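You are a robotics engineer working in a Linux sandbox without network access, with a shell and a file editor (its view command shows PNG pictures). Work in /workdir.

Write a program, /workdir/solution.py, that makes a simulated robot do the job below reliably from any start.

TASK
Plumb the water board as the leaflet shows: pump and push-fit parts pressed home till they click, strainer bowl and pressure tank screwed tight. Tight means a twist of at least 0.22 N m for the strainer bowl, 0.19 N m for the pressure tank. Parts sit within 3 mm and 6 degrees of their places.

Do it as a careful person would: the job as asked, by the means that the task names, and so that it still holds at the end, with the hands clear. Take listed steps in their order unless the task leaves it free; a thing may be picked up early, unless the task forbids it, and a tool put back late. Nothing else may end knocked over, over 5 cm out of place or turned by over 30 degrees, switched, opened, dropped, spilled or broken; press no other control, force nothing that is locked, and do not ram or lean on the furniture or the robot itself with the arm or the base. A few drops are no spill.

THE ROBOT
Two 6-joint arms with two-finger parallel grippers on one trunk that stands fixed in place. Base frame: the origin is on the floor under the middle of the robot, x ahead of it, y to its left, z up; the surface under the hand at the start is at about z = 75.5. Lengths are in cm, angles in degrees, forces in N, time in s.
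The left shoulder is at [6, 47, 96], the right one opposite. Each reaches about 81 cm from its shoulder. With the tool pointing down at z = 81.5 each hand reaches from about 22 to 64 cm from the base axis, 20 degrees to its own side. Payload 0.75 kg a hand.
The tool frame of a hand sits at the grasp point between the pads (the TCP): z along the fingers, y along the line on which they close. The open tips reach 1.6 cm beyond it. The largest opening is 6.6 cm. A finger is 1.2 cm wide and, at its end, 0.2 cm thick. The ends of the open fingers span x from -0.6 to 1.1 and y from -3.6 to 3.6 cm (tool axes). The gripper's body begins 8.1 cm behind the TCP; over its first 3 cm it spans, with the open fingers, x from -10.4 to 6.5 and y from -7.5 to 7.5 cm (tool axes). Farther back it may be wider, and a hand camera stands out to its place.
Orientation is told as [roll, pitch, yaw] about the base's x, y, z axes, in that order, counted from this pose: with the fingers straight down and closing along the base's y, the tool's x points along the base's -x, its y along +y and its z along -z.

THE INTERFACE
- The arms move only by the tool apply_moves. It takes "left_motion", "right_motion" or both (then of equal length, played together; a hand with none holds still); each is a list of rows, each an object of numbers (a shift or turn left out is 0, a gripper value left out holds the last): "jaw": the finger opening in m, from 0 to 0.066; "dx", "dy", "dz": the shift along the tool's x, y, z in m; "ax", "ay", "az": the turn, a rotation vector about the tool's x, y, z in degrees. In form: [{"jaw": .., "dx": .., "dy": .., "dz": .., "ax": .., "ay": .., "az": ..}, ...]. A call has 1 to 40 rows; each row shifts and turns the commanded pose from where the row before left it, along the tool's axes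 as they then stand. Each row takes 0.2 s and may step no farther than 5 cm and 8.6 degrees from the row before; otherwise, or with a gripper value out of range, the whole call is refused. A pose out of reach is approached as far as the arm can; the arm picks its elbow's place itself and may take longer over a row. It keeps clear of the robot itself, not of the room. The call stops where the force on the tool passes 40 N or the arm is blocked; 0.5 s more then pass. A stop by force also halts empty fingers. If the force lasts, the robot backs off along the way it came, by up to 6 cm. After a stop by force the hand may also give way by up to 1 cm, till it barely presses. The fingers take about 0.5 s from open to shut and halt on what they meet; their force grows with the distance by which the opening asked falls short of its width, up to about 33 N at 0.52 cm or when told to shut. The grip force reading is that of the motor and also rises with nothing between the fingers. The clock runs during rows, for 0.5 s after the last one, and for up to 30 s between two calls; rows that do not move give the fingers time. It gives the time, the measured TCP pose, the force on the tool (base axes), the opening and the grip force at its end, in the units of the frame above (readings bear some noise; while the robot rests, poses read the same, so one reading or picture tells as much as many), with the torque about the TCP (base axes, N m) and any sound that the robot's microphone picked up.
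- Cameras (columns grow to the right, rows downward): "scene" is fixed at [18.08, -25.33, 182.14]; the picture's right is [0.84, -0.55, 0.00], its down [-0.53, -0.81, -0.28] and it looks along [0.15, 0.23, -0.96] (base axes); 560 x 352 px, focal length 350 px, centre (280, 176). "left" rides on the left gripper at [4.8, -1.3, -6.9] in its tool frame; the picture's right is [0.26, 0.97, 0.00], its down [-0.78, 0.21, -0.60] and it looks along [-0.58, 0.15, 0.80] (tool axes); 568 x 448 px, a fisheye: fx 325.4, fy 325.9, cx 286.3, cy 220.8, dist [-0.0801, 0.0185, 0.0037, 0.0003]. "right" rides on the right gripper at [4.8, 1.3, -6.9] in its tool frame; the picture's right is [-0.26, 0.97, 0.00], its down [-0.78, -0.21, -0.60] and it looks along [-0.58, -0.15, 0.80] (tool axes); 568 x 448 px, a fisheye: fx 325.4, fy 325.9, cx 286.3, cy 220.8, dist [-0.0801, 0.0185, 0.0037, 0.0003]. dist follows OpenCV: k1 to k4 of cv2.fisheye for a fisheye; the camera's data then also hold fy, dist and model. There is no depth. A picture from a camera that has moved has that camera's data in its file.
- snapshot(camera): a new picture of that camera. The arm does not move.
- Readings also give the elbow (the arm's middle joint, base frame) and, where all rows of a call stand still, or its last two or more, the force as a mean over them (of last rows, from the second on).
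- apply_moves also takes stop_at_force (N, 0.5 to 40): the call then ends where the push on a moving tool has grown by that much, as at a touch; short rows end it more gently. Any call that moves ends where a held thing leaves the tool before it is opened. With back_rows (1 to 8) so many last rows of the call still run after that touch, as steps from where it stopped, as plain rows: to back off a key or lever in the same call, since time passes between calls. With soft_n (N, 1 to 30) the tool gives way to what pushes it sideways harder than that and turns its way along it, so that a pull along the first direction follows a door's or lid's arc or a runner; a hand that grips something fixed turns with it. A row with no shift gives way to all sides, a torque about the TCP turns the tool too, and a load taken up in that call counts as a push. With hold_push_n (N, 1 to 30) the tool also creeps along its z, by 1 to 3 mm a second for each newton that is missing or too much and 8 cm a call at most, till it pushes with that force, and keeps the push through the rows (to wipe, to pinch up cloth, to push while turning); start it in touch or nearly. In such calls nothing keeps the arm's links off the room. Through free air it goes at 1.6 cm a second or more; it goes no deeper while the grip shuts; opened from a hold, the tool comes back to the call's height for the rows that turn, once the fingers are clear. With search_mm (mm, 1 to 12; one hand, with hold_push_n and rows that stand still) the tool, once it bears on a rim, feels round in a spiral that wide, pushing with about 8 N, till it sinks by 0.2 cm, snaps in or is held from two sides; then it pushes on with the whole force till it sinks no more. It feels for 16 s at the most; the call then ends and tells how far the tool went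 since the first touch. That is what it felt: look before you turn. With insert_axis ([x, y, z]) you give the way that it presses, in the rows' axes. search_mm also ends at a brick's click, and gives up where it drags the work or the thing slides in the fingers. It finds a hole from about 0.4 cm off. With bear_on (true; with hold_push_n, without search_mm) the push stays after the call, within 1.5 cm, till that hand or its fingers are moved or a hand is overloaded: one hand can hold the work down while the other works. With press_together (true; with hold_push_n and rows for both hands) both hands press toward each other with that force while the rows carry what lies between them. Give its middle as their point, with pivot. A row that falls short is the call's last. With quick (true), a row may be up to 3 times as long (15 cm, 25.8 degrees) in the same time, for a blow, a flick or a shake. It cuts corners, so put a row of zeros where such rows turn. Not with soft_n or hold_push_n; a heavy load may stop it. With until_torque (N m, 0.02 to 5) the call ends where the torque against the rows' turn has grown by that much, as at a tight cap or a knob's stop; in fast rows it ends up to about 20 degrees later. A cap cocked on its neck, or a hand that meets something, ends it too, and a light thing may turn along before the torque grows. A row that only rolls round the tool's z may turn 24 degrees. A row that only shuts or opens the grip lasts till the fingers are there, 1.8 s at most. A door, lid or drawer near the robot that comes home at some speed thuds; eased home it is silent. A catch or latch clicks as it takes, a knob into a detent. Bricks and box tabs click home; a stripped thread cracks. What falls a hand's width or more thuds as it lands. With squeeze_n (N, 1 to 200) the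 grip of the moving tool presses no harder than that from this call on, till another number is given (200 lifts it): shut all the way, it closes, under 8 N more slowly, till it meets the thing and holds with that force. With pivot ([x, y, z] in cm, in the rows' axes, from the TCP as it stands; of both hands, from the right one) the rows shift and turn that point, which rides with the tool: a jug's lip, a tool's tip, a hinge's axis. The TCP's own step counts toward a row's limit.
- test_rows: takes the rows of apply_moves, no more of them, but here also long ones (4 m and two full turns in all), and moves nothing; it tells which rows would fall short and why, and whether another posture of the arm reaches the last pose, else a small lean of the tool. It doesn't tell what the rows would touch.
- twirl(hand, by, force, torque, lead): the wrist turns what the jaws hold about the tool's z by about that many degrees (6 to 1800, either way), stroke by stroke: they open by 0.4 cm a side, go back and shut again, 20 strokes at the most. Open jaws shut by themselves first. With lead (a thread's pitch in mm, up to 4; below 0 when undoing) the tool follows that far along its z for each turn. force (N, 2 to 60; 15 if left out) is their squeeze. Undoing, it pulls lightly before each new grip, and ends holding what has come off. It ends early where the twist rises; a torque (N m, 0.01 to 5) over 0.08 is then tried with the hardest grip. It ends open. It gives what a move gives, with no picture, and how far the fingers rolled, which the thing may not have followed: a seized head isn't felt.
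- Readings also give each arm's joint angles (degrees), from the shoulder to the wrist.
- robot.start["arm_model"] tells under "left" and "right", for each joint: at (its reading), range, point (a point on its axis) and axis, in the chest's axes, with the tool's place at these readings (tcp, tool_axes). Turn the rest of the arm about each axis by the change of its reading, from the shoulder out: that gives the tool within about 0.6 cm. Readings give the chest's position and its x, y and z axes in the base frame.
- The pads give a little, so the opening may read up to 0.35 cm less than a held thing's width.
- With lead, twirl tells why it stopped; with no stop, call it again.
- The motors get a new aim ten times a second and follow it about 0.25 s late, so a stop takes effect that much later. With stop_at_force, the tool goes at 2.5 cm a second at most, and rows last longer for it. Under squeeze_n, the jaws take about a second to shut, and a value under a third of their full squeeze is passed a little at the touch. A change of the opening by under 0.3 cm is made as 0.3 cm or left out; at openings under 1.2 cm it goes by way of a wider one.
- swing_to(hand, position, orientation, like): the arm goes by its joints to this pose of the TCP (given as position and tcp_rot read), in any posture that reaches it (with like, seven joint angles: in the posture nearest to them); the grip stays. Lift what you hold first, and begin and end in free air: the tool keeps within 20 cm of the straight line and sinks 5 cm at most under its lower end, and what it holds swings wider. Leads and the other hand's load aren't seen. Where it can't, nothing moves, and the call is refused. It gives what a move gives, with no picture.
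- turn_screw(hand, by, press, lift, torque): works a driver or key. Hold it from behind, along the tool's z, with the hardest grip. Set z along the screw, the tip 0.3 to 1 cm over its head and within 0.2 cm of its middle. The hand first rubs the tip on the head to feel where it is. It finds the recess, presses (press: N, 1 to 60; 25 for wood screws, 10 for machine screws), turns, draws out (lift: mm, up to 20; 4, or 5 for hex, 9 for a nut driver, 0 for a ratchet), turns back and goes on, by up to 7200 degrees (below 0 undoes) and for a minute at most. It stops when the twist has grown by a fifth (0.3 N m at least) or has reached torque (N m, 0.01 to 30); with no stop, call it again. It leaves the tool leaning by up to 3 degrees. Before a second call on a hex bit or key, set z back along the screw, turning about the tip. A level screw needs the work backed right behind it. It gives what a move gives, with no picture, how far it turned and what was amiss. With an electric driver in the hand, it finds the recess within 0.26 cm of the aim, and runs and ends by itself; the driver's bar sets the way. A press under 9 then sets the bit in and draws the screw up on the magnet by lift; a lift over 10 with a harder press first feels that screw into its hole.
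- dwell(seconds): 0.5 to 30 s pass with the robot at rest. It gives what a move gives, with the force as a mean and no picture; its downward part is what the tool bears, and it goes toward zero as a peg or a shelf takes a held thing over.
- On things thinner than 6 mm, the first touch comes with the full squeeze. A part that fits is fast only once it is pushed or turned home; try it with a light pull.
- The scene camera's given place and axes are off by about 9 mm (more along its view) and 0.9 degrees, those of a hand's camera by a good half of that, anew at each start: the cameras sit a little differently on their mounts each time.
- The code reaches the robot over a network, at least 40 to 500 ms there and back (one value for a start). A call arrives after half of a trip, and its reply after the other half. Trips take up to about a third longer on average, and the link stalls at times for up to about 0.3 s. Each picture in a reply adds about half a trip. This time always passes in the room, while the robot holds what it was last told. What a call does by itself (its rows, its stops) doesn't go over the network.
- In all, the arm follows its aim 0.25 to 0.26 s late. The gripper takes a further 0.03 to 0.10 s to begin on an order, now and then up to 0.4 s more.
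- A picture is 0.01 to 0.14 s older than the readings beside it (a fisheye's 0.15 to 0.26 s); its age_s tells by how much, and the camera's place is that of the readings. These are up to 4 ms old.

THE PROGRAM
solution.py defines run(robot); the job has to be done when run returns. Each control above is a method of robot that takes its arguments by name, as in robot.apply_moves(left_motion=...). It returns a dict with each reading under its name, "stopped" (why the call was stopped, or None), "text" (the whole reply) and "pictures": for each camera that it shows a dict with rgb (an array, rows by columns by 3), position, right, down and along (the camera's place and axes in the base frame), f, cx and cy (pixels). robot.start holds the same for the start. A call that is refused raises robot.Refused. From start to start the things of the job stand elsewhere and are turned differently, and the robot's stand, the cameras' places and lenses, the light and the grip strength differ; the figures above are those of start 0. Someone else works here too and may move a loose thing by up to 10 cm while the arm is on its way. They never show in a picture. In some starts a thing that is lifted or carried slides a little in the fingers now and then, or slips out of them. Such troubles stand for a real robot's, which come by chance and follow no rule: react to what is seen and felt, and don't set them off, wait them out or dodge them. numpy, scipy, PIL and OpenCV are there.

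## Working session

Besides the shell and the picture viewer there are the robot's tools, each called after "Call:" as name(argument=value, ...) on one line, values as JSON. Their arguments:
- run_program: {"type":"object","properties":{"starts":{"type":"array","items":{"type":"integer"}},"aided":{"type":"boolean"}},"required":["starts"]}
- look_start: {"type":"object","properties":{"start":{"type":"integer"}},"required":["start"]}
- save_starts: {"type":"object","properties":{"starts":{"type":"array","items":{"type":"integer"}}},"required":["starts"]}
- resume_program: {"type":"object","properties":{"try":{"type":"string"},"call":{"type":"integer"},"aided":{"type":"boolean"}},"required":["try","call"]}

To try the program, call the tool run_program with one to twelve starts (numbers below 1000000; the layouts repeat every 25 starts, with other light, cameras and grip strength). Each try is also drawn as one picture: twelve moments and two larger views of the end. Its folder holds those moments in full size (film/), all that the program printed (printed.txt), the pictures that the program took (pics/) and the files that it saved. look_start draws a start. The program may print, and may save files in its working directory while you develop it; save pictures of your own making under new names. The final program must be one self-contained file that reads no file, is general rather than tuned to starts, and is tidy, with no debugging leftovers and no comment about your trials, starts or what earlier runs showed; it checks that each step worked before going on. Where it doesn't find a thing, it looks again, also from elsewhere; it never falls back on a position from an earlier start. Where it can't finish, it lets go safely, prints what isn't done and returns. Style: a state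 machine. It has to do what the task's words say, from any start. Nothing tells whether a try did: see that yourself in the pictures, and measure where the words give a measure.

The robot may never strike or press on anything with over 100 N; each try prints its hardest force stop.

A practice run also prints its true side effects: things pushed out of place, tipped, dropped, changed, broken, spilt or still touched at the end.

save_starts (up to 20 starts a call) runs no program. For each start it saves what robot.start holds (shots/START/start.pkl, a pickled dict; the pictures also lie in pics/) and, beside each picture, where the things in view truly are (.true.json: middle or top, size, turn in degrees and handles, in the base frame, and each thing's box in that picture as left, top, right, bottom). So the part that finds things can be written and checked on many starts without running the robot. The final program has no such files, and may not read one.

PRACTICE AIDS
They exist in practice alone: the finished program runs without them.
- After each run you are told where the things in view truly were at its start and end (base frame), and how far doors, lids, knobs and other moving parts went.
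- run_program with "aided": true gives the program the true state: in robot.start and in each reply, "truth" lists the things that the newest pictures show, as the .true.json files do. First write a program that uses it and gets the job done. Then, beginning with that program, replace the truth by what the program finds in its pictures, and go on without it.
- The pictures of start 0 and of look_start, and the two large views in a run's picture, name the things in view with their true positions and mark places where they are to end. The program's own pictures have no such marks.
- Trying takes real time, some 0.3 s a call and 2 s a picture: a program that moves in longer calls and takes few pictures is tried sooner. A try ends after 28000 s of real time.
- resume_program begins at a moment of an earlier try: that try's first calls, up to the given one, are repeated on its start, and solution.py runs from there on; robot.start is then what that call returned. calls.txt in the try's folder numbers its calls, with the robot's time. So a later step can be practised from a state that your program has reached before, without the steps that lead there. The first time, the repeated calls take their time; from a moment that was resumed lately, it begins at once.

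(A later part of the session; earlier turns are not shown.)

```bash
cd /workdir && sed -n 420,546p src/70_job.py; cat src/65_plan.py
```

```text
        rig.line(arm, shift(0, 0, part.depth + 1.3 - self.height()) @ arm.tool, 0.1)
        self.swing_to(0)
        return self.dip

    def screw(self):
        """Turns the part stroke by stroke, till it stops the hand and proves tight."""
        part, proofs, limit = self.part, 0, self.part.turned + 2000
        idle = 0.1 + 0.4 * norm(self.hold[:2, 2])
        while proofs < (1 if part.turned > THREAD else 3):
            if part.turned > limit:
                raise Trouble(f'the {part.name} does not get tight')
            if self.spin() - self.swing[0] < 25:
                self.wind_back()
            late = part.turned + self.spin() - self.swing[0] > THREAD
            stopped = self.stroke(self.swing[0], 0.5 if late else 1.0)
            if not stopped and not late:
                idle = max(idle, self.arm.torque[2])
            proofs = proofs + 1 if stopped and self.is_tight(idle) else 0
        self.let_go(self.arm)
        return self.done

    def is_tight(self, idle):
        """Turns on in short steps with a new grip; tells whether the twist rises well over that of idle turning."""
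        self.wind_back(max(self.swing[0] + 30 - self.spin(), 5))
        for _ in range(4):
            self.swing_to(self.spin() - 7, pace=0.4, push=3)
            self.part.turned += 7
            self.show(f'tried {idle:.2f}')
            if self.arm.torque[2] > idle + TWIST:
                return True
        return False

    def wind_back(self, by=360):
        """Opens the fingers, turns them back and takes hold again."""
        arm, part, rig = self.arm, self.part, self.rig
        rig.bear(arm, arm.tool, 0, self.foot, 0.3)
        arm.load, part.pose = None, shift(0, 0, 0.4) @ self.seat
        rig.grip(arm, min(arm.handle.diameter + 1.1, OPEN))
        spin = min(self.spin() + by, self.swing[1])
        self.swing_to(spin, pace=2.5 if self.hold[2, 2] < -0.97 else 1.0)
        rig.settle(arm, turn_about(self.seat[:3, 3], Z, spin) @ self.hold, within=0.12, tries=2)
        rig.grip(arm, *part.pinch)
        if not part.holds(arm.width, arm.handle):
            part.threaded = False
            raise Lost(f'the {part.name} has left its thread')
        arm.load, arm.grip = part, inverse(part.pose) @ arm.tool

    def regrip(self):
        """Takes hold of a part that is on its thread already."""
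        part = self.part
        part.pose = shift(0, 0, 0.4) @ self.seat
        seats = self.planner.seat_costs(part)
        costs = {arm: self.planner.pick_costs(arm, part, part.grips) + seats[arm] for arm in self.rig.arms}
        arm = min(costs, key=lambda arm: costs[arm].min())
        part.threaded, index = False, costs[arm].argmin()
        self.take(arm, part.grips.poses[index], part.grips.handles[index])
        part.threaded = True
        return self.start_thread

    def done(self):
        self.part.fitted, self.part.pose = True, self.seat
        return self.choose

    # -- setbacks and the end

    def holding(self):
        """The arm that still has the part between its fingers, if any."""
        for arm in self.rig.arms:
            if arm.load:
                self.rig.grip(arm, *self.part.pinch)
                if self.part.holds(arm.width, arm.handle):
                    return arm
                arm.load = None
        return None

    def withdraw(self, arm):
        """Frees an empty hand that may be touching something."""
        if self.rig.clearance(arm, arm.joints[None], arm.width)[0] < 1.5:
            with contextlib.suppress(Trouble):
                self.let_go(arm)

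    def recover(self):
        """Goes on with the part if it is still in hand; else frees the hands and looks for it."""
        holder = None if self.part.threaded else self.holding()
        for arm in self.rig.arms:
            arm.trim = np.zeros(6)
            if arm is not holder:
                arm.load = None
                self.withdraw(arm)
        if holder:
            self.arm = holder
            if self.is_at_seat() and self.height() < self.part.depth - self.part.sink and self.part.setbacks % 3:
                return self.look_again
            return self.lift if self.rig.clearance(holder, holder.joints[None], holder.width)[0] < 2 else self.inspect
        if self.part.threaded:
            return self.regrip
        return self.survey if self.part.pose is None else self.locate

    def look_again(self):
        """Measures a part that is part way in, to go on from there."""
        self.measure(0.8, twice=True)
        return self.enter

    def finish(self):
        """Lays down what is still in hand, and takes the hands away."""
        with contextlib.suppress(Trouble):
            self.arm = None if self.part.threaded or self.part.fitted else self.holding()
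            if self.arm:
                self.lift()
                way = self.planner.resting_place(self.arm, self.part, self.arm.grip, self.arm.width,
                                                 self.planner.seat_costs(self.part))
                self.lay(way.place @ self.arm.grip if way.kind else self.source)
        for arm in self.rig.arms:
            if not arm.load or self.part.threaded:
                self.withdraw(arm)
        for arm in sorted(self.rig.arms, key=lambda arm: arm is self.arm):
            with contextlib.suppress(Trouble):
                self.rig.park(arm)


def run(robot):
    job = Job(robot)
    state = job.survey
    while state:
        state = job.step(state)
    waiting = [part.name for part in job.parts if not part.fitted]
    print(f"Not done: {', '.join(waiting)} ({job.trouble})." if waiting else 'The water board is plumbed.')
# ---------------------------------------------------------------- choosing grips and viewpoints

APPROACH, HOVER = 6.5, 3.0               # free way before a grip, and over a seat's mouth
SIGHT = unit((-0.3, 0, 0.95))            # a line of sight that the fingers leave free, in the tool frame
LOOKS = np.array([turn(Z, h) @ turn(Y, -tilt) @ pose(FINGERS_DOWN) @ turn(Z, roll)
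                  for tilt in (0, 15, 30, 45, 58) for h in (range(-90, 91, 18) if tilt else [0])
                  for roll in (0, 45, -45, 90, -90, 180)])
MEETING = np.array([36.0, 0.0, 100.0])
TUMBLES = np.array([pose(r, MEETING) for r in Rotation.random(600, random_state=0).as_matrix()])
GRAZE = -0.12                            # how far the hand's padded outline may reach into things, if it must
HANDING, LAYING = 9, 12                  # the cost of a handover, and of laying a part down

# A way to go on with a held part: where the part is to be brought, and with which grip the other hand takes it there.
Way = collections.namedtuple('Way', 'cost kind place index')


def awkwardness(joints):
    """A cost for postures that are stretched out, twisted or near a joint's limit; infinite out of reach."""
    slack = Arm.slack(joints)
    stretch = np.maximum(75 - joints[..., 2], 0) / 24
    cost = 10 / np.maximum(slack, 1) + np.abs(joints[..., 3]) / 90 + np.abs(joints[..., 5]) / 200 + stretch ** 2
    return np.where(slack > 1.5, cost, np.inf)


def tightness(gaps, least=GRAZE):
    """A cost for passing close by something; high for grazing it, and infinite for a gap under the least."""
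    return np.where(gaps > 0.03, 1.5 / (np.maximum(gaps, 0) + 0.25), np.where(gaps > least, 15 - 60 * gaps, np.inf))


def backed(tools, distance, rise=0):
    """Poses so far back from these, and higher by rise for each centimetre."""
    moved = tools @ shift(0, 0, -distance)
    moved[..., 2, 3] += distance * rise
    return moved


def floor_gaps(tools, width):
    """How high the hand stays over the level z = 0."""
    balls = placed(tools, hand_balls(width))
    return (balls[..., 2] - balls[..., 3]).min(-1)


def strokes(costs):
    """How many spins in a row can be reached when turning clockwise from each spin."""
    reachable, counts = np.isfinite(costs), np.zeros(costs.shape)
    going = reachable.copy()
    for k in range(1, len(SPINS)):
        going &= np.roll(reachable, k, -1)
        counts += going
    return counts


class Planner:
    """Finds ways to hold and to see things that are in reach and keep clear."""

    def __init__(self, rig, board):
        self.rig, self.board = rig, board

    def efforts(self, arm, tools, widths, moves, skip, push=0, least=GRAZE):
        """The cost of pushing down so hard at each tool pose, with the hand also passing through the moves from it."""
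        joints = arm.solve(tools)
        leads = COMPLIANCE[1] * push * norm(tools[:, :2, 3] - arm.shoulder[:2]) / 100
        costs, gaps = awkwardness(joints + leads[:, None] * SHOULDER), np.full(len(tools), 3.0)
        stages = [joints] + [arm.solve(moved) for moved in moves]
        for stage in stages[1:]:
            costs[(arm.slack(stage) < -1) | (np.abs(stage - joints).max(-1) > 50)] = np.inf
        for stage in stages:
            for width in np.unique(widths):
                chosen = np.flatnonzero(np.isfinite(costs) & (widths == width) & (gaps > least))
                if len(chosen):
                    gaps[chosen] = np.minimum(gaps[chosen], self.rig.gaps(arm.balls(stage[chosen], width), skip))
        return costs + tightness(gaps, least)

    def pick_costs(self, arm, part, grips, least=GRAZE):
        costs, valid = grips.costs.copy(), np.isfinite(grips.costs)
        tools = part.pose @ grips.poses[valid]
        moves = [backed(tools, back, grips.rises[valid]) for back in (APPROACH / 2, APPROACH)] + [shift(0, 0, HOVER + 1) @ tools]
        costs[valid] += (self.efforts(arm, tools, grips.openings[valid], moves, [part], least=least)
                         + angle(tools[:, :3, 2], -Z) / 60)
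        return costs

    def odd_grips(self, arm, part, handle, roll):
        """Breeds grips that are shallow, slanted or off the handle's middle, for a part in a tight spot."""
        random = np.random.default_rng(part.setbacks)
        low, high = np.transpose([(0, 360), (0, 180), sorted((0.25, handle.bite)), (-handle.slide, handle.slide), handle.slant,
                                  (-0.27, 0.27), (0, 1)])

        def poses(genes):
            return grip_poses(handle, *genes.T[:2], roll, *genes.T[2:6])

        def variant(bite, _, slant, shove, rise):
            skew = 5 * round(abs(slant - np.mean(handle.slant)) / 5)
            width = handle.diameter / np.cos(np.radians(skew)) + 1.1 * np.tan(np.radians(skew))
            cost = handle.cost + 1 + skew / 12 + 3 * abs(handle.bite - bite) + 2 * abs(shove) + rise
            return handle._replace(diameter=width, cost=cost, use=SHIFT if skew > 5 else handle.use, play=0.8, rise=rise)

        genes = low + (high - low) * random.random((40000, 7)) ** (1, 1, 3, 1, 1, 1, 1)
        tools = part.pose @ poses(genes)
        genes = genes[(tools[:, 2, 2] < -0.3) & np.isfinite(awkwardness(arm.solve(tools)))][:1000]
        for spread in (0.3, 0.25, 0.2, 0.15, 0.1, 0.05, 0):
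            grips = Grips(part, poses(genes), [variant(*each[2:]) for each in genes])
            if not spread or not len(genes):
                return grips
            best = genes[cheapest(self.pick_costs(arm, part, grips, -1.2), 25)]
            young = np.repeat(best, 8, 0) + spread * np.r_[25, 25, (high - low)[2:]] * random.normal(size=(8 * len(best), 7))
            young[:, 2:] = np.clip(young[:, 2:], low[2:], high[2:])
            genes = np.vstack([best, young])

    def fixing_costs(self, arm, part, grips, widths):
        """The cost of fixing the part with each grip, at each of the spins that its seat allows."""
        spins = np.arange(0, 360, 360 / part.folds if part.folds else 10 if part.joint == 'screw' else 5)
        seats = self.board.pose @ part.seat @ turn(Z, spins)
        tools = (seats @ grips[:, None]).reshape(-1, 4, 4)
        above = shift(0, 0, part.depth + HOVER) @ tools
        if part.joint == 'drop':
            tools = shift(0, 0, part.depth + 0.5) @ tools
        moves = [tools @ shift(0, 0, -APPROACH / 2), above]
        widths = np.minimum(np.repeat(widths, len(seats)) + 0.8, OPEN)
        costs = self.efforts(arm, tools, widths, moves, [part], part.push).reshape(len(grips), len(seats))
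        if part.joint == 'screw':
            counts = strokes(costs)
            costs = np.where(counts >= 3, costs + 50 / (counts + 1), np.inf)
        lean = angle(grips[:, :3, 2], -Z)[:, None]
        return costs + (lean / 35) ** 2 + (lean / 55) ** 8, seats

    def seat_costs(self, part):
        """For each arm, the cost of fixing the part with each of its grips."""
        grips, result = part.grips, {}
        for arm in self.rig.arms:
            costs = np.where(grips.uses == FIX, grips.costs, np.inf)[::grips.stride]
            valid = np.flatnonzero(np.isfinite(costs))
            chosen = valid * grips.stride
            costs[valid] += self.fixing_costs(arm, part, grips.poses[chosen], grips.widths[chosen])[0].min(1)
            result[arm] = np.repeat(costs, grips.stride)
        return result

    def ways_on(self, arm, part, grip, handle, seats):
        """Yields the ways to go on from a grip, the simplest first. Each comes after the least that it can cost."""
        yield 0
        if handle.use == FIX:
            costs, places = self.fixing_costs(arm, part, grip[None], [handle.diameter])
            yield Way(costs.min(), 'fix', places[costs.argmin()], None)
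        if handle.use != SHIFT:
            yield HANDING + 4
            yield self.passing(arm, part, grip, handle.diameter, seats[self.rig.other(arm)] + HANDING)
        yield LAYING + 6
        yield self.resting_place(arm, part, grip, handle.diameter, seats)
        if handle.use != SHIFT:
            yield 2 * HANDING + 8
            costs = np.full(len(seats[arm]), np.inf)
            for index in cheapest(seats[arm], 3):
                back = part.grips.beside(part.grips.poses[index], part.grips.widths[index])
                costs = np.minimum(costs, part.grips.costs + back + seats[arm][index])
            yield self.passing(arm, part, grip, handle.diameter, costs + 2 * HANDING)

    def way_on(self, *held, limit=np.inf, depth=4):
        """The cheapest way on, if there is one under the limit among the first few kinds."""
        best = Way(limit, None, None, None)
        for way in self.ways_on(*held):
            if isinstance(way, Way):
                best = min(best, way, key=lambda each: each.cost)
            elif way >= best.cost or (depth := depth - 1) < 0:
                break
        return best

    def pick_for(self, part):
        """The arm, the grip and the handle to pick the part up with, minding what has to follow."""
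        seats, picks, best = self.seat_costs(part), [], (np.inf, None, None, None)
        for arm in self.rig.arms:
            costs = self.pick_costs(arm, part, part.grips)
            index = (costs + seats[arm]).argmin()
            if costs[index] + seats[arm][index] < best[0]:
                best = costs[index] + seats[arm][index], arm, part.grips, index
            picks += [(costs[k], arm, part.grips, k) for k in varied(costs, 30)]
        if min([pick[0] for pick in picks], default=np.inf) > 7:
            for arm, handle, roll in itertools.product(self.rig.arms, part.handles, (0, 180)):
                grips = self.odd_grips(arm, part, handle, roll)
                costs = self.pick_costs(arm, part, grips)
                picks += [(costs[k], arm, grips, k) for use in (FIX, PASS, SHIFT)
                          for k in cheapest(np.where(grips.uses == use, costs, np.inf), 1)]
        for rank, (cost, arm, grips, index) in enumerate(sorted(picks, key=lambda pick: pick[0])):
            way = self.way_on(arm, part, grips.poses[index], grips.handles[index], seats, limit=best[0] - cost,
                              depth=4 if rank < 4 else 2)
            if way.kind:
                best = cost + way.cost, arm, grips, index
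        if best[1] is None:
            raise Trouble(f'no grip on the {part.name} is in reach')
        _, arm, grips, index = best
        return arm, grips.poses[index], grips.handles[index]

    def passing(self, giver, part, grip, width, costs):
        """The best handover, given what each grip will cost the taker afterwards."""
        taker, grips, best = self.rig.other(giver), part.grips, Way(np.inf, None, None, None)
        costs = costs + grips.beside(grip, width, costs < costs.min() + 12)
        giving = awkwardness(giver.solve(TUMBLES @ grip))
        places, giving = TUMBLES[np.isfinite(giving)], giving[np.isfinite(giving)]
        for index in cheapest(costs, 25):
            tools = places @ grips.poses[index]
            taking = awkwardness(taker.solve(tools)) + awkwardness(taker.solve(tools @ shift(0, 0, -APPROACH)))
            total = costs[index] + giving + taking / 2
            for k in cheapest(np.where(total < best.cost, total, np.inf), 3):
                first, second = (arm.balls(arm.solve(tool), width) for arm, tool in ((giver, places[k] @ grip), (taker, tools[k])))
                if self.rig.gaps(np.vstack([first, second]), [part]) > 1.5 and ball_gaps(first[-8:], second[-8:]) > 1:
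                    best = Way(total[k], 'pass', places[k], index)
                    break
        return best

    def swing_range(self, arm, tool, axis_point):
        """How far the open hand can turn each way from this pose, round an upright axis."""
        ends = []
        for way in (-1, 1):
            angles = way * np.arange(0, 340, 5)
            joints = arm.solve(turn_about(axis_point, Z, angles) @ tool)
            gaps = self.rig.gaps(arm.balls(joints, min(arm.handle.diameter + 1.1, OPEN)), [arm.load])
            free = (arm.slack(joints) > 4) & (gaps > 0.15)
            free = free[1:] & (np.abs(np.diff(joints, axis=0)).max(1) < 20)
            ends.append(angles[np.cumprod(free).sum()])
        return ends

    def resting_place(self, arm, part, grip, width, seats):
        """The best place on the table or the board to lay the part down, for a better grip afterwards."""
        rig, grips, best = self.rig, part.grips, Way(np.inf, None, None, None)
        spots = carry(self.board.pose, grid(np.arange(-16, 17, 3), np.arange(-54, 55, 3), [0]))
        spots[:, 2] = np.where(self.board.distance(spots - Z, 1.0) < 0, BOARD_TOP, TABLE)
        spots = spots[rig.gaps(np.c_[spots + 2 * Z, np.zeros(len(spots))][:, None], [part]) > 1.9]
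        moves = (translations(spots)[:, None] @ turn(Z, np.arange(0, 360, 30))).reshape(-1, 4, 4)
        for rest in resting_poses(part):
            rests = rest @ turn(Z, np.arange(part.folds) * 360 / part.folds if part.folds else SPINS)
            rest = rests[floor_gaps(rests @ grip, width + 1).argmax()]
            if floor_gaps(rest @ grip, width + 1) < -0.3 or carry(rest, part.shape.middle)[2] > 5:
                continue
            places = moves @ rest
            costs = LAYING + awkwardness(arm.solve(places @ grip))
            places, costs = places[np.isfinite(costs)], costs[np.isfinite(costs)]
            handy = np.minimum(*(norm(places[:, :2, 3] - each.shoulder[:2] - (32, 20 * each.sign)) for each in rig.arms))
            again = min(each.min() for each in seats.values()) + 2 * HANDING + handy / 8
            for taker in rig.arms:
                taking = seats[taker] + tightness(floor_gaps(rest @ grips.poses, grips.openings.max()))
                for index in cheapest(taking, 24):
                    again = np.minimum(again, taking[index] + awkwardness(taker.solve(places @ grips.poses[index])))
            for k in cheapest(np.where(costs + again < best.cost, costs + again, np.inf), 150):
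                marks = carry(places[k], part.shape.marks)
                under = np.c_[marks[:, :2], np.full(len(marks), BOARD_TOP - 1)]
                room = min(rig.gaps(np.c_[marks + 2 * Z, np.zeros(len(marks))], [part]) - 1.4,
                           rig.gaps(arm.balls(arm.solve(shift(Z) @ places[k] @ grip), width + 1), [part]))
                if room > 0.4 and np.ptp((self.board.distance(under, 1.0) < 0) * 1) == 0:
                    best = Way(costs[k] + again[k], 'lay', places[k], None)
                    break
        return best

    def viewpoint(self, arm, target, distances, merit, skip=(), clear=3):
        """A posture whose camera has a free view of the target. merit gives a cost for lines of sight.

        Things within clear of the target may be in the way.
        """
        other = self.rig.other(arm)
        looks = turn(Z, heading(target - arm.shoulder)) @ LOOKS
        tools = np.concatenate([shift(target) @ looks @ shift(-arm.mount[:3, 3] - d * SIGHT) for d in distances])
        joints = arm.solve(tools)
        sights = target - carry(tools, arm.mount[:3, 3])
        costs = awkwardness(joints) + np.abs(joints - arm.joints).max(1) / 150 + merit(sights)
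        for chosen in np.array_split(cheapest(costs, 240), 6):
            if len(chosen):
                lines = target - unit(sights[chosen])[:, None] * np.linspace(clear, norm(sights[chosen]) - 3, 10).T[..., None]
                lines = np.concatenate([lines, np.zeros(lines.shape[:2] + (1,))], -1)
                free = np.minimum(self.rig.gaps(lines, skip), ball_gaps(lines, other.balls(other.joints, other.width)))
                room = self.rig.clearance(arm, joints[chosen], OPEN)
                total = costs[chosen] + tightness(free) + tightness(room - 2.2) / 2
                if np.isfinite(total.min()):
                    return joints[chosen[total.argmin()]]
        raise Trouble(f'no free view for the {arm.side} camera')


def cheapest(costs, count):
    """Indices of the lowest finite costs."""
    order = np.argsort(costs)[:count]
    return order[np.isfinite(costs[order])]


def varied(costs, count):
    """Indices of the cheapest grips, no two of which differ in their spin alone."""
    spins = costs.reshape(-1, len(SPINS))
    kinds = cheapest(spins.min(1), count)
    return kinds * len(SPINS) + spins[kinds].argmin(1)
```

```bash
cd /workdir && cat src/60_eyes.py src/62_find.py
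```

```text
# ---------------------------------------------------------------- looking and calibrating

CAMERA = stiffness(0.25, 0.1)            # how well a calibrated arm knows its camera's pose


def best_pose(view, body, others, poses, blur, samples=160):
    """Scores of a stack of poses of the body, judged by the edges that it shows at its own pose."""
    outline = Outline(view, body, others, hidden_by_hand=False)
    if len(outline) < 8:
        return np.zeros(len(poses))
    outline.thin(samples)
    return np.concatenate([edge_scores(outline, view.project(carry(chunk, outline.local)), blur)
                           for chunk in np.array_split(poses, len(poses) // 500 + 1)])


def grid(*axes):
    return np.array(list(itertools.product(*axes)), float)


def steps(reach, size):
    return np.arange(-round(reach / size), round(reach / size) + 1) * size


class Eyes:
    """Takes pictures, and learns from them where the cameras and the hands truly are."""

    def __init__(self, rig):
        self.rig = rig
        self.board = Body('board', board_shape())
        self.sightings = []

    def view(self, arm):
        """A new picture of an arm's camera, placed by the arm's calibration."""
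        view = View(self.rig.robot.snapshot(camera=arm.side)['pictures'][arm.side])
        arm.joints = arm.nominal_joints(view.pose @ inverse(arm.stated_mount))
        arm.follow()
        other = self.rig.other(arm)
        view.arm, view.joints, view.width = arm, arm.joints, arm.width
        view.beside = finger_bodies(other.tool, other.width) + [Body('palm', PALM, other.tool)]
        self.place(view)
        return view

    @staticmethod
    def place(view, camera=None):
        arm = view.arm
        view.pose = arm.forward(view.joints) @ arm.mount if camera is None else camera
        view.hand = finger_bodies(view.pose @ inverse(arm.mount), view.width) + view.beside

    @staticmethod
    def fit_mount(arm, views):
        """Corrects a camera's place on its hand by the outline of the open fingers, which stay dark in all views."""
        light = np.percentile([view.rgb.mean(-1) for view in views], 75, axis=0)
        clear = np.clip((light / np.median(light) - 0.35) / 0.45, 0, 1)[..., None]
        view, fingers = copy.copy(views[0]), finger_bodies(np.eye(4), OPEN)
        view.rgb, view.blurred = clear * WOOD + (1 - clear) * BLACK, {}
        view.pose, view.hand = arm.stated_mount, []
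        shifts = translations(grid(steps(1.4, 0.14), steps(1.4, 0.14), steps(1.5, 0.3)))
        scores = sum(best_pose(view, finger, fingers, inverse(shifts) @ finger.pose, 6, 60) for finger in fingers)
        view.pose = shifts[scores.argmax()] @ arm.stated_mount
        fit = Fit([view], fingers, {view: stiffness(0.35, 0.4)}, anchors={view: arm.stated_mount})
        trace('mount', fit=fit, step=offset(arm.stated_mount, view.pose))
        if min(fit.support(finger)[0] for finger in fingers) < 0.6:
            raise Trouble(f'the {arm.side} camera did not see its fingers')
        arm.mount = view.pose

    def find_board(self, view):
        """Searches the whole working area for the board."""
        board, found = self.board, []
        board.pose = shift(48, 0, BOARD_TOP)
        places = translations(grid(48 + steps(12, 1), steps(22, 1), [BOARD_TOP]))
        tip = view.arm.forward(view.joints)[:3, 3]
        poses = np.concatenate([turn_about(tip, Z, yaw) @ places for yaw in steps(8, 4)])
        scores = best_pose(view, board, [], poses, 7)
        for _ in range(5):
            board.pose = poses[scores.argmax()]
            scores[norm(poses[:, :3, 3] - board.position) < 2.5] = 0
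            fit = Fit([view], [board], {board: stiffness(3, 1.5)}, spreads=(16, 10, 6, 3, 1.5))
            found.append((fit.support()[1] * (fit.support()[0] > 0.55), board.pose))
        count, seen = max(found, key=lambda item: item[0])
        board.pose = shift(*seen[:2, 3], BOARD_TOP) @ turn(Z, heading(seen[:3, 0]))
        if count < 100:
            board.pose = None
            return False
        self.place(view, board.pose @ inverse(seen) @ view.pose)
        return self.sight(view, 0)

    def sight(self, view, doubt):
        """Notes where the camera is by the board, to calibrate the arm by. It may be off by doubt degrees."""
        if len(Outline(view, self.board, [])) < 150:
            return False
        if doubt:
            tip = view.arm.forward(view.joints)[:3, 3]
            turns = grid(steps(doubt, 1.2), steps(doubt, 1.2), steps(1.3 * doubt, 2))
            poses = np.tile(np.eye(4), (len(turns), 1, 1))
            poses[:, :3, :3] = Rotation.from_rotvec(turns, degrees=True).as_matrix()
            poses = shift(tip) @ poses @ shift(-tip)
            scores = best_pose(view, self.board, [], poses @ self.board.pose, 5) - 2e-4 * dot(turns, turns)
            self.place(view, inverse(poses[scores.argmax()]) @ view.pose)
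        fit = Fit([view], [self.board], {view: stiffness(2, 1)}, self.rig.bodies,
                  spreads=(12, 7, 4, 2, 1.3) if doubt else (5, 2.5, 1.3))
        share, count = fit.support()
        if share < 0.55 or count < 50:
            return False
        self.note(view, fit.seen)
        return True

    def note(self, view, information):
        floor = np.linalg.inv(stiffness(0.1, 0.04))
        information = np.linalg.solve(np.eye(6) + information @ floor, information)
        self.sightings.append((view.arm, view.joints, inverse(self.board.pose) @ view.pose,
                               (information + information.T) / 2))

    def calibrate(self, move_board):
        """Finds the errors of both arms, and the board's place, that best explain all sightings."""
        arms, size = self.rig.arms, len(ERROR_SPREAD)
        spread = np.r_[ERROR_SPREAD, ERROR_SPREAD, np.full(3, 10 if move_board else 1e-4)]
        owners, joints, cameras, informations = (np.array(column) for column in zip(*self.sightings))

        def board_at(x):
            return nudged(self.board.pose, np.r_[0, 0, x[-1], x[-3:-1], 0])

        def misses(x):
            expected = np.zeros(cameras.shape)
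            for arm, error in zip(arms, x[:2 * size].reshape(2, size)):
                expected[owners == arm] = arm.forward(joints[owners == arm], error) @ arm.mount
            return offset(expected, board_at(x) @ cameras)

        x = np.r_[arms[0].error, arms[1].error, 0, 0, 0]
        for _ in range(4 if move_board else 1):
            here = misses(x)
            jacobian = np.stack([(misses(x + 1e-3 * e) - here) / 1e-3 for e in np.eye(len(x))], -1)
            weights = informations / np.sqrt(1 + np.einsum('ni,nij,nj->n', here, informations, here) / 12)[:, None, None]
            matrix = np.einsum('nia,nij,njb->ab', jacobian, weights, jacobian, optimize=True) + np.diag(spread ** -2)
            x = x - np.linalg.solve(matrix, np.einsum('nia,nij,nj->a', jacobian, weights, here) + x / spread ** 2)
        arms[0].error, arms[1].error = x[:2 * size].reshape(2, size)
        self.board.pose = board_at(x)
        return misses(np.r_[x[:-3], 0, 0, 0])

    def orient(self, views):
        """Finds the board and calibrates both arms by a first round of views."""
        for arm in self.rig.arms:
            self.fit_mount(arm, [view for view in views if view.arm is arm])
        for view in views:
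            self.place(view)
        central = sorted(views, key=lambda view: norm(view.on_level(view.centre, BOARD_TOP) - (50, 0, BOARD_TOP)))
        if not any(self.find_board(view) for view in central[:8]):
            raise Trouble('the board was not found')
        for final in (False, True):
            for view in central:
                known = sum(sighting[0] is view.arm for sighting in self.sightings)
                self.place(view)
                if self.sight(view, 0 if final else 6 if known < 3 else 2.4) and not final:
                    self.calibrate(True)
            if not final:
                self.sightings = []
        if min(sum(sighting[0] is arm for sighting in self.sightings) for arm in self.rig.arms) < 3:
            raise Trouble('a camera saw too little of the board')
        self.calibrate(True)
        for view in views:
            self.place(view)

    def anchor(self, view):
        """Places a close view by the board; tells whether enough of the board showed."""
        start = view.pose
        fit = Fit([view], [self.board], {view: stiffness(0.6, 0.3)}, self.rig.bodies, spreads=(12, 6, 3, 1.5))
        share, count = fit.support()
        trace('anchor', fit=fit, step=offset(start, view.pose))
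        if share < 0.35 or share * count < 14:
            self.place(view)
            return False
        self.place(view, view.pose)
        self.note(view, fit.seen)
        return True

    def spot(self, part, views, options, doubt):
        """Fits the part from the best of these optional poses on; tells the share of its edges that were found."""
        start, others = part.pose, [body for body in self.rig.bodies if body is not part]
        misses = norm(carry(options, part.shape.marks) - carry(start, part.shape.marks)).mean(1)
        scores = sum(best_pose(view, part, [*others, *view.hand], options, 4, 100) for view in views) / len(views)
        part.pose = options[(scores - 0.03 * misses).argmax()]
        fit = Fit(views, [part], {part: doubt}, others, spreads=(8, 4, 2.5, 1.5), anchors={part: start})
        share, count = fit.support()
        trace('spot', fit=fit, step=offset(start, part.pose))
        return share * count / (count + 5)

    def spot_standing(self, part, view, reach):
        """Corrects the pose of a part that is at rest within reach of where it is believed to be."""
        middle = part.middle
        yaws = steps(12 * reach, 6) if part.folds or abs(part.pose[2, 2]) < 0.95 else [0]
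        options = np.concatenate([translations(grid(steps(reach, reach / 8), steps(reach, reach / 8), [0]))
                                  @ turn_about(middle, Z, yaw) @ part.pose for yaw in yaws])
        tilt = 3 if part.leans else 0.3
        return self.spot(part, [view], options, tied(part, shift(middle), (tilt, tilt, 10), (reach, reach, 0.35)))

    def spot_held(self, arm, views, hand, reach):
        """Corrects the grip by which the arm holds its load. hand is where the tool truly is."""
        part, pads = arm.load, hand @ shift(PAD)
        part.pose = hand @ inverse(arm.grip)
        slides = translations(grid(steps(reach, reach / 5), [0], steps(reach, reach / 5)))
        options = np.concatenate([pads @ slides @ turn(Y, swung) @ inverse(pads) @ part.pose for swung in steps(20 * reach, 4)])
        hinge = frame(hand[:3, 1], part.pose[:3, :3] @ arm.handle.axis, pads[:3, 3])
        turns = np.array([8 if arm.handle.use == SHIFT or arm.handle.radius else 0.8, 10 * reach, 6 * reach])
        turns *= min(len(views), 2) * (0.1 if part.shape.clear else 0.5)
        share = self.spot(part, views, options, tied(part, hinge, turns, (0.4 * reach, 0.4 * reach, 0.1)))
        if share > part.faint:
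            arm.grip = inverse(part.pose) @ hand
        arm.follow()
        return share
# ---------------------------------------------------------------- finding things

CELL, CORNER, CELLS = 0.6, np.array([18.0, -78.0, TABLE + 0.2]), (120, 260, 16)


def resting_poses(part):
    """The ways in which a part can rest on a level surface, with its middle over the origin."""
    points, tilts = part.shape.edges(part.shape.middle + 1000 * Y)[0] - part.shape.middle, np.arange(-2, 183, 2)
    poses = []
    for spin in np.arange(0, 360 / part.folds, 90) if part.folds else [0]:
        turns = turn(Y, tilts) @ turn(Z, spin)
        heights = -carry(turns, points)[..., 2].min(1)
        for k in range(1, len(tilts) - 1):
            stable = heights[k] <= heights[max(k - 5, 0):k + 6].min()
            if stable and (spin == 0 or 0 < tilts[k] < 180) and not (part.two_ended and tilts[k] > 170):
                poses.append((heights[k], shift(0, 0, heights[k]) @ turns[k] @ shift(-part.shape.middle)))
    lowest = min(height for height, _ in poses)
    return [rest for k, (height, rest) in enumerate(poses) if k == 0 or height < 1.5 * lowest]


def swatches(body, count=40):
    """Points spread just under a body's upper surface, and their colours."""
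    spots = np.c_[grid(*2 * [np.linspace(-1, 1, 41) * body.shape.reach]), np.zeros(41 * 41)]
    found = []
    for way in [Z] + [unit(Z + side) for side in (X, Y, -X, -Y)]:
        eye = body.middle + 100 * way
        rays = unit(carry(frame(way, X + Y, body.middle), spots) - eye)
        depth, colour, _, index = cast([body], eye, rays)
        found.append(np.c_[eye + rays[index == 0] * (depth[index == 0, None] + 0.3), colour[index == 0]])
    found = np.vstack(found)
    return np.hsplit(found[np.random.default_rng(0).choice(len(found), count)], 2)


def alike(tones, wanted, paler=1.0, richer=1.0):
    """How much each tone is like the wanted one, or a paler or richer shade of it, from 0 to 1."""
    hues, hue = tones[..., 1:], wanted[..., 1:]
    miss = hues - hue * np.clip(dot(hues, hue) / (dot(hue, hue) + 1e-6), paler, richer)[..., None]
    spread = 0.14 + 0.15 * norm(hue - tone(WOOD)[1:])
    return np.exp(-0.5 * (dot(miss, miss) / spread ** 2 + ((tones[..., 0] - wanted[..., 0]) / 0.45) ** 2))


class Survey:
    """A set of views, searched for things that aren't among the known bodies."""

    def __init__(self, views, known):
        self.views, self.known, self.volumes = views, known, {}

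    def evidence(self):
        """For each view: its tones, how unexplained they are, the cells that it sees and their pixels."""
        centres, evidence = CORNER + CELL * np.indices(CELLS).reshape(3, -1).T, []
        for view in self.views:
            columns, rows = view.size // 3
            pixels = grid(np.arange(rows), np.arange(columns))[:, ::-1] * 3 + 1
            rays = view.rays(pixels)
            depth, colour, trust, index = cast([*self.known, *view.hand], view.position, rays)
            tones = tone(cv2.resize(view.rgb[:3 * rows, :3 * columns], (columns, rows), interpolation=cv2.INTER_AREA))
            tones, level = tones.reshape(-1, 3), (view.on_level(pixels, TABLE) - CORNER) / CELL
            wood = (index < 0) & ((level > 0) & (level < CELLS))[:, :2].all(1) & (norm(tones - tone(WOOD)) < 0.7)
            if wood.sum() > 100:
                tones = tones - np.median(tones[wood], 0) + tone(WOOD)
            at = view.project(centres)
            cells = np.flatnonzero(view.shows(at))
            at = (at[cells] // 3).astype(np.int32) @ np.array([1, columns], np.int32)
            free = norm(centres[cells] - view.position) < depth[at] + 0.5
            evidence.append((tones, 1 - alike(tones, tone(colour)), cells[free].astype(np.int32), at[free]))
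        return evidence

    def volume(self, colour):
        """For each cell, how well the views agree that something new of this colour stands out there."""
        if colour not in self.volumes:
            total, count = np.zeros(np.prod(CELLS), np.float32), np.full(np.prod(CELLS), 0.5, np.float32)
            for tones, new, cells, at in self.evidence:
                total[cells] += (alike(tones, tone(colour), 0.7, 1.5) * new)[at]
                count[cells] += 1
            agreed = (total / count).reshape(CELLS)
            self.volumes[colour] = (agreed - cv2.blur(agreed, (25, 25))).ravel()
        return self.volumes[colour]

    def guesses(self, part, count):
        """The poses at rest at which the part's colours agree best with the views."""
        places = np.indices(CELLS[:2]).reshape(2, -1).T
        places = places[(np.abs(CORNER[:2] + CELL * places - self.known[0].position[:2] - (7, 0)) < (27, 60)).all(1)]
        spots = np.c_[CORNER[:2] + CELL * places, np.full(len(places), TABLE + 0.5)]
        levels = np.full(len(places), TABLE)
        for body in self.known:
            if body.name in ('board', 'rack', 'holder'):
                levels[body.distance(spots, 1.0) < 0] = body.position[2]
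        strides = np.array([CELLS[1] * CELLS[2], CELLS[2], 1])
        starts = places @ strides[:2] + np.round((levels - TABLE) / CELL).astype(int)
        chosen = []
        for rest in resting_poses(part):
            points, colours = swatches(Body('guess', part.shape, rest))
            low = points[:, 2] < 7
            volumes = [self.volume(tuple(colour)) for colour in colours[low]]
            weights = np.minimum(norm(tone(colours[low]) - tone(WOOD)), 1) ** 2
            found, yaws = [], np.arange(0, 360, 15) if part.folds or abs(rest[2, 2]) < 0.99 else [0]
            for yaw in yaws:
                jumps = np.maximum(np.round((carry(turn(Z, yaw), points[low]) - 0.2 * Z) / CELL), (-99, -99, 0)).astype(int)
                scores = np.average([volume.take(starts + jump, mode='clip')
                                     for volume, jump in zip(volumes, jumps @ strides)], 0, weights)
                for _ in range(3 if len(yaws) > 1 else 20):
                    best = scores.argmax()
                    found.append((scores[best], shift(*spots[best, :2], levels[best]) @ turn(Z, yaw) @ rest))
                    scores[norm(spots - spots[best]) < 2] = -1
            chosen += [item for item in sorted(found, key=lambda item: -item[0])[:24] if self.is_free(part, item[1])]
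        best = max([score for score, _ in chosen], default=0)
        judged = [self.glance(part, guess, score / best) for score, guess in chosen if score > 0.25 * best]
        chosen = []
        for _, guess in sorted(judged, key=lambda item: -item[0]):
            if len(chosen) < count and all(unlikeness(part, guess, other) > 0.3 * part.shape.reach for other in chosen):
                chosen.append(guess)
        return chosen

    def is_free(self, part, guess):
        marks = carry(guess, part.shape.marks)
        return all(np.mean(body.distance(marks, 0.0) < -0.4) < 0.1 for body in self.known)

    def glance(self, part, guess, colours):
        """A quick rating of a guess by its edges, and the guess shifted to where they agree best."""
        part.pose = guess
        poses = translations(grid(steps(0.6, 0.2), steps(0.6, 0.2), [0])) @ guess
        scores = sum((best_pose(view, part, [], poses, 2.5, 50) for view in self.showing(part)[:3]), np.zeros(len(poses)))
        return scores.max() / 3 + 0.2 * colours, poses[scores.argmax()]

    def showing(self, body):
        """The views that show the body past the fingers, the nearest first."""
        marks, shown = carry(body.pose, body.shape.marks[:12]), []
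        for view in sorted(self.views, key=lambda view: norm(view.position - body.middle)):
            inside = view.shows(view.project(marks))
            if len(shown) < 8 and inside.mean() > 0.3:
                clear = cast(view.hand, view.position, unit(marks - view.position))[0] > norm(marks - view.position)
                shown += [view] * bool((inside & clear).mean() > 0.4)
        return shown

    def nearest(self, body, count):
        """The views that show most of the body's edges."""
        return sorted(self.showing(body), key=lambda view: -Outline(view, body, self.known).weights.sum())[:count]

    def check(self, body, guess, doubt):
        """Fits the body from the guess on; tells the share of its edges that were found."""
        body.pose = guess
        views = [copy.copy(view) for view in self.nearest(body, 4)]
        fit = Fit(views, [body], {body: doubt} | dict.fromkeys(views, CAMERA), self.known, spreads=(8, 4, 2.5, 1.5))
        share, count = fit.support()
        return share * count / (count + 5), body.pose

    def find_stand(self, stand, around):
        """Searches the neighbourhood of a pose for one of the big things that stay on the table."""
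        stand.pose = around
        poses = np.concatenate([translations(grid(steps(12, 0.8), steps(12, 0.8), [0])) @ around @ turn(Z, yaw)
                                for yaw in steps(20, 4)])
        scores, found = sum(best_pose(view, stand, self.known, poses, 6, 100) for view in self.nearest(stand, 3)), []
        for _ in range(3):
            guess = poses[np.argmax(scores)]
            scores = scores * (norm(poses[:, :3, 3] - guess[:3, 3]) > 2)
            found.append(self.check(stand, guess, stiffness((0.05, 0.05, 4), (1, 1, 0.05))))
        share, stand.pose = max(found, key=lambda item: item[0])
        return share

    def find_at_home(self, part, home):
        """Tells whether the part is where its stand keeps it."""
        share, _ = self.check(part, home, stiffness((0.3, 0.3, 10), 0.3))
        part.pose, part.leans = levelled(part, home), False
        return share > part.faint

    def find_part(self, part):
        """Tries the part wherever its colours show; tells the share of its edges at the best place."""
        found = [(*self.check(part, guess, stiffness((5, 5, 12), (0.8, 0.8, 0.3))), guess) for guess in self.guesses(part, 4)]
        share, leaning, guess = max(found, key=lambda item: item[0], default=(0, None, None))
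        if leaning is None:
            part.pose = None
            return 0
        upright = swing(carry(leaning, part.shape.middle), leaning[:3, :3] @ guess[2, :3], Z) @ leaning
        part.leans = self.check(part, upright, stiffness((0.2, 0.2, 12), (0.8, 0.8, 0.3)))[0] < share - 0.06
        part.pose = leaning if part.leans else levelled(part, guess)
        return share


def levelled(part, rest):
    """The part's pose, brought to the height that it has when it rests on its support."""
    return shift(0, 0, carry(rest, part.shape.middle)[2] - part.middle[2]) @ part.pose


def unlikeness(part, a, b):
    """How far the part's ends lie apart between two poses, apart from turns that don't show."""
    ends = part.shape.middle + part.shape.reach * np.array([Z, -Z, X * (part.folds == 1), Y * (part.folds == 1)])
    gap = norm(carry(a, ends) - carry(b, ends)).max()
    return max(gap, part.shape.reach * norm(np.cross(a[:3, 1], b[:3, 1]))) if part.folds == 2 else gap


def homes(part, rack, holder):
    """The poses in which the two stands keep a part."""
    colour = part.name.split()[0]
    places = {'ring': (rack, -4.5, 0.5, 0.8, 0), 'bowl': (rack, -11.5, 4, 0, 0), 'tank': (holder, 4, -4, -1, 0),
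              'long link': (holder, -6, 0, -1.7, 0), 'short link': (holder, 3.25, 4.5, -1.7, 90),
              f'{colour} riser': (rack, 3.5, {'blue': -5.2, 'red': 5.2}.get(colour, 0), -1.8, 0),
              f'{colour} valve': (rack, 11.5, {'red': -5.2, 'green': 5.2}.get(colour, 0), 0, 0)}
    if part.name not in places:
        return []
    stand, x, y, z, yaw = places[part.name]
    return [stand.pose @ shift(x, y, z) @ turn(Z, yaw)]
```

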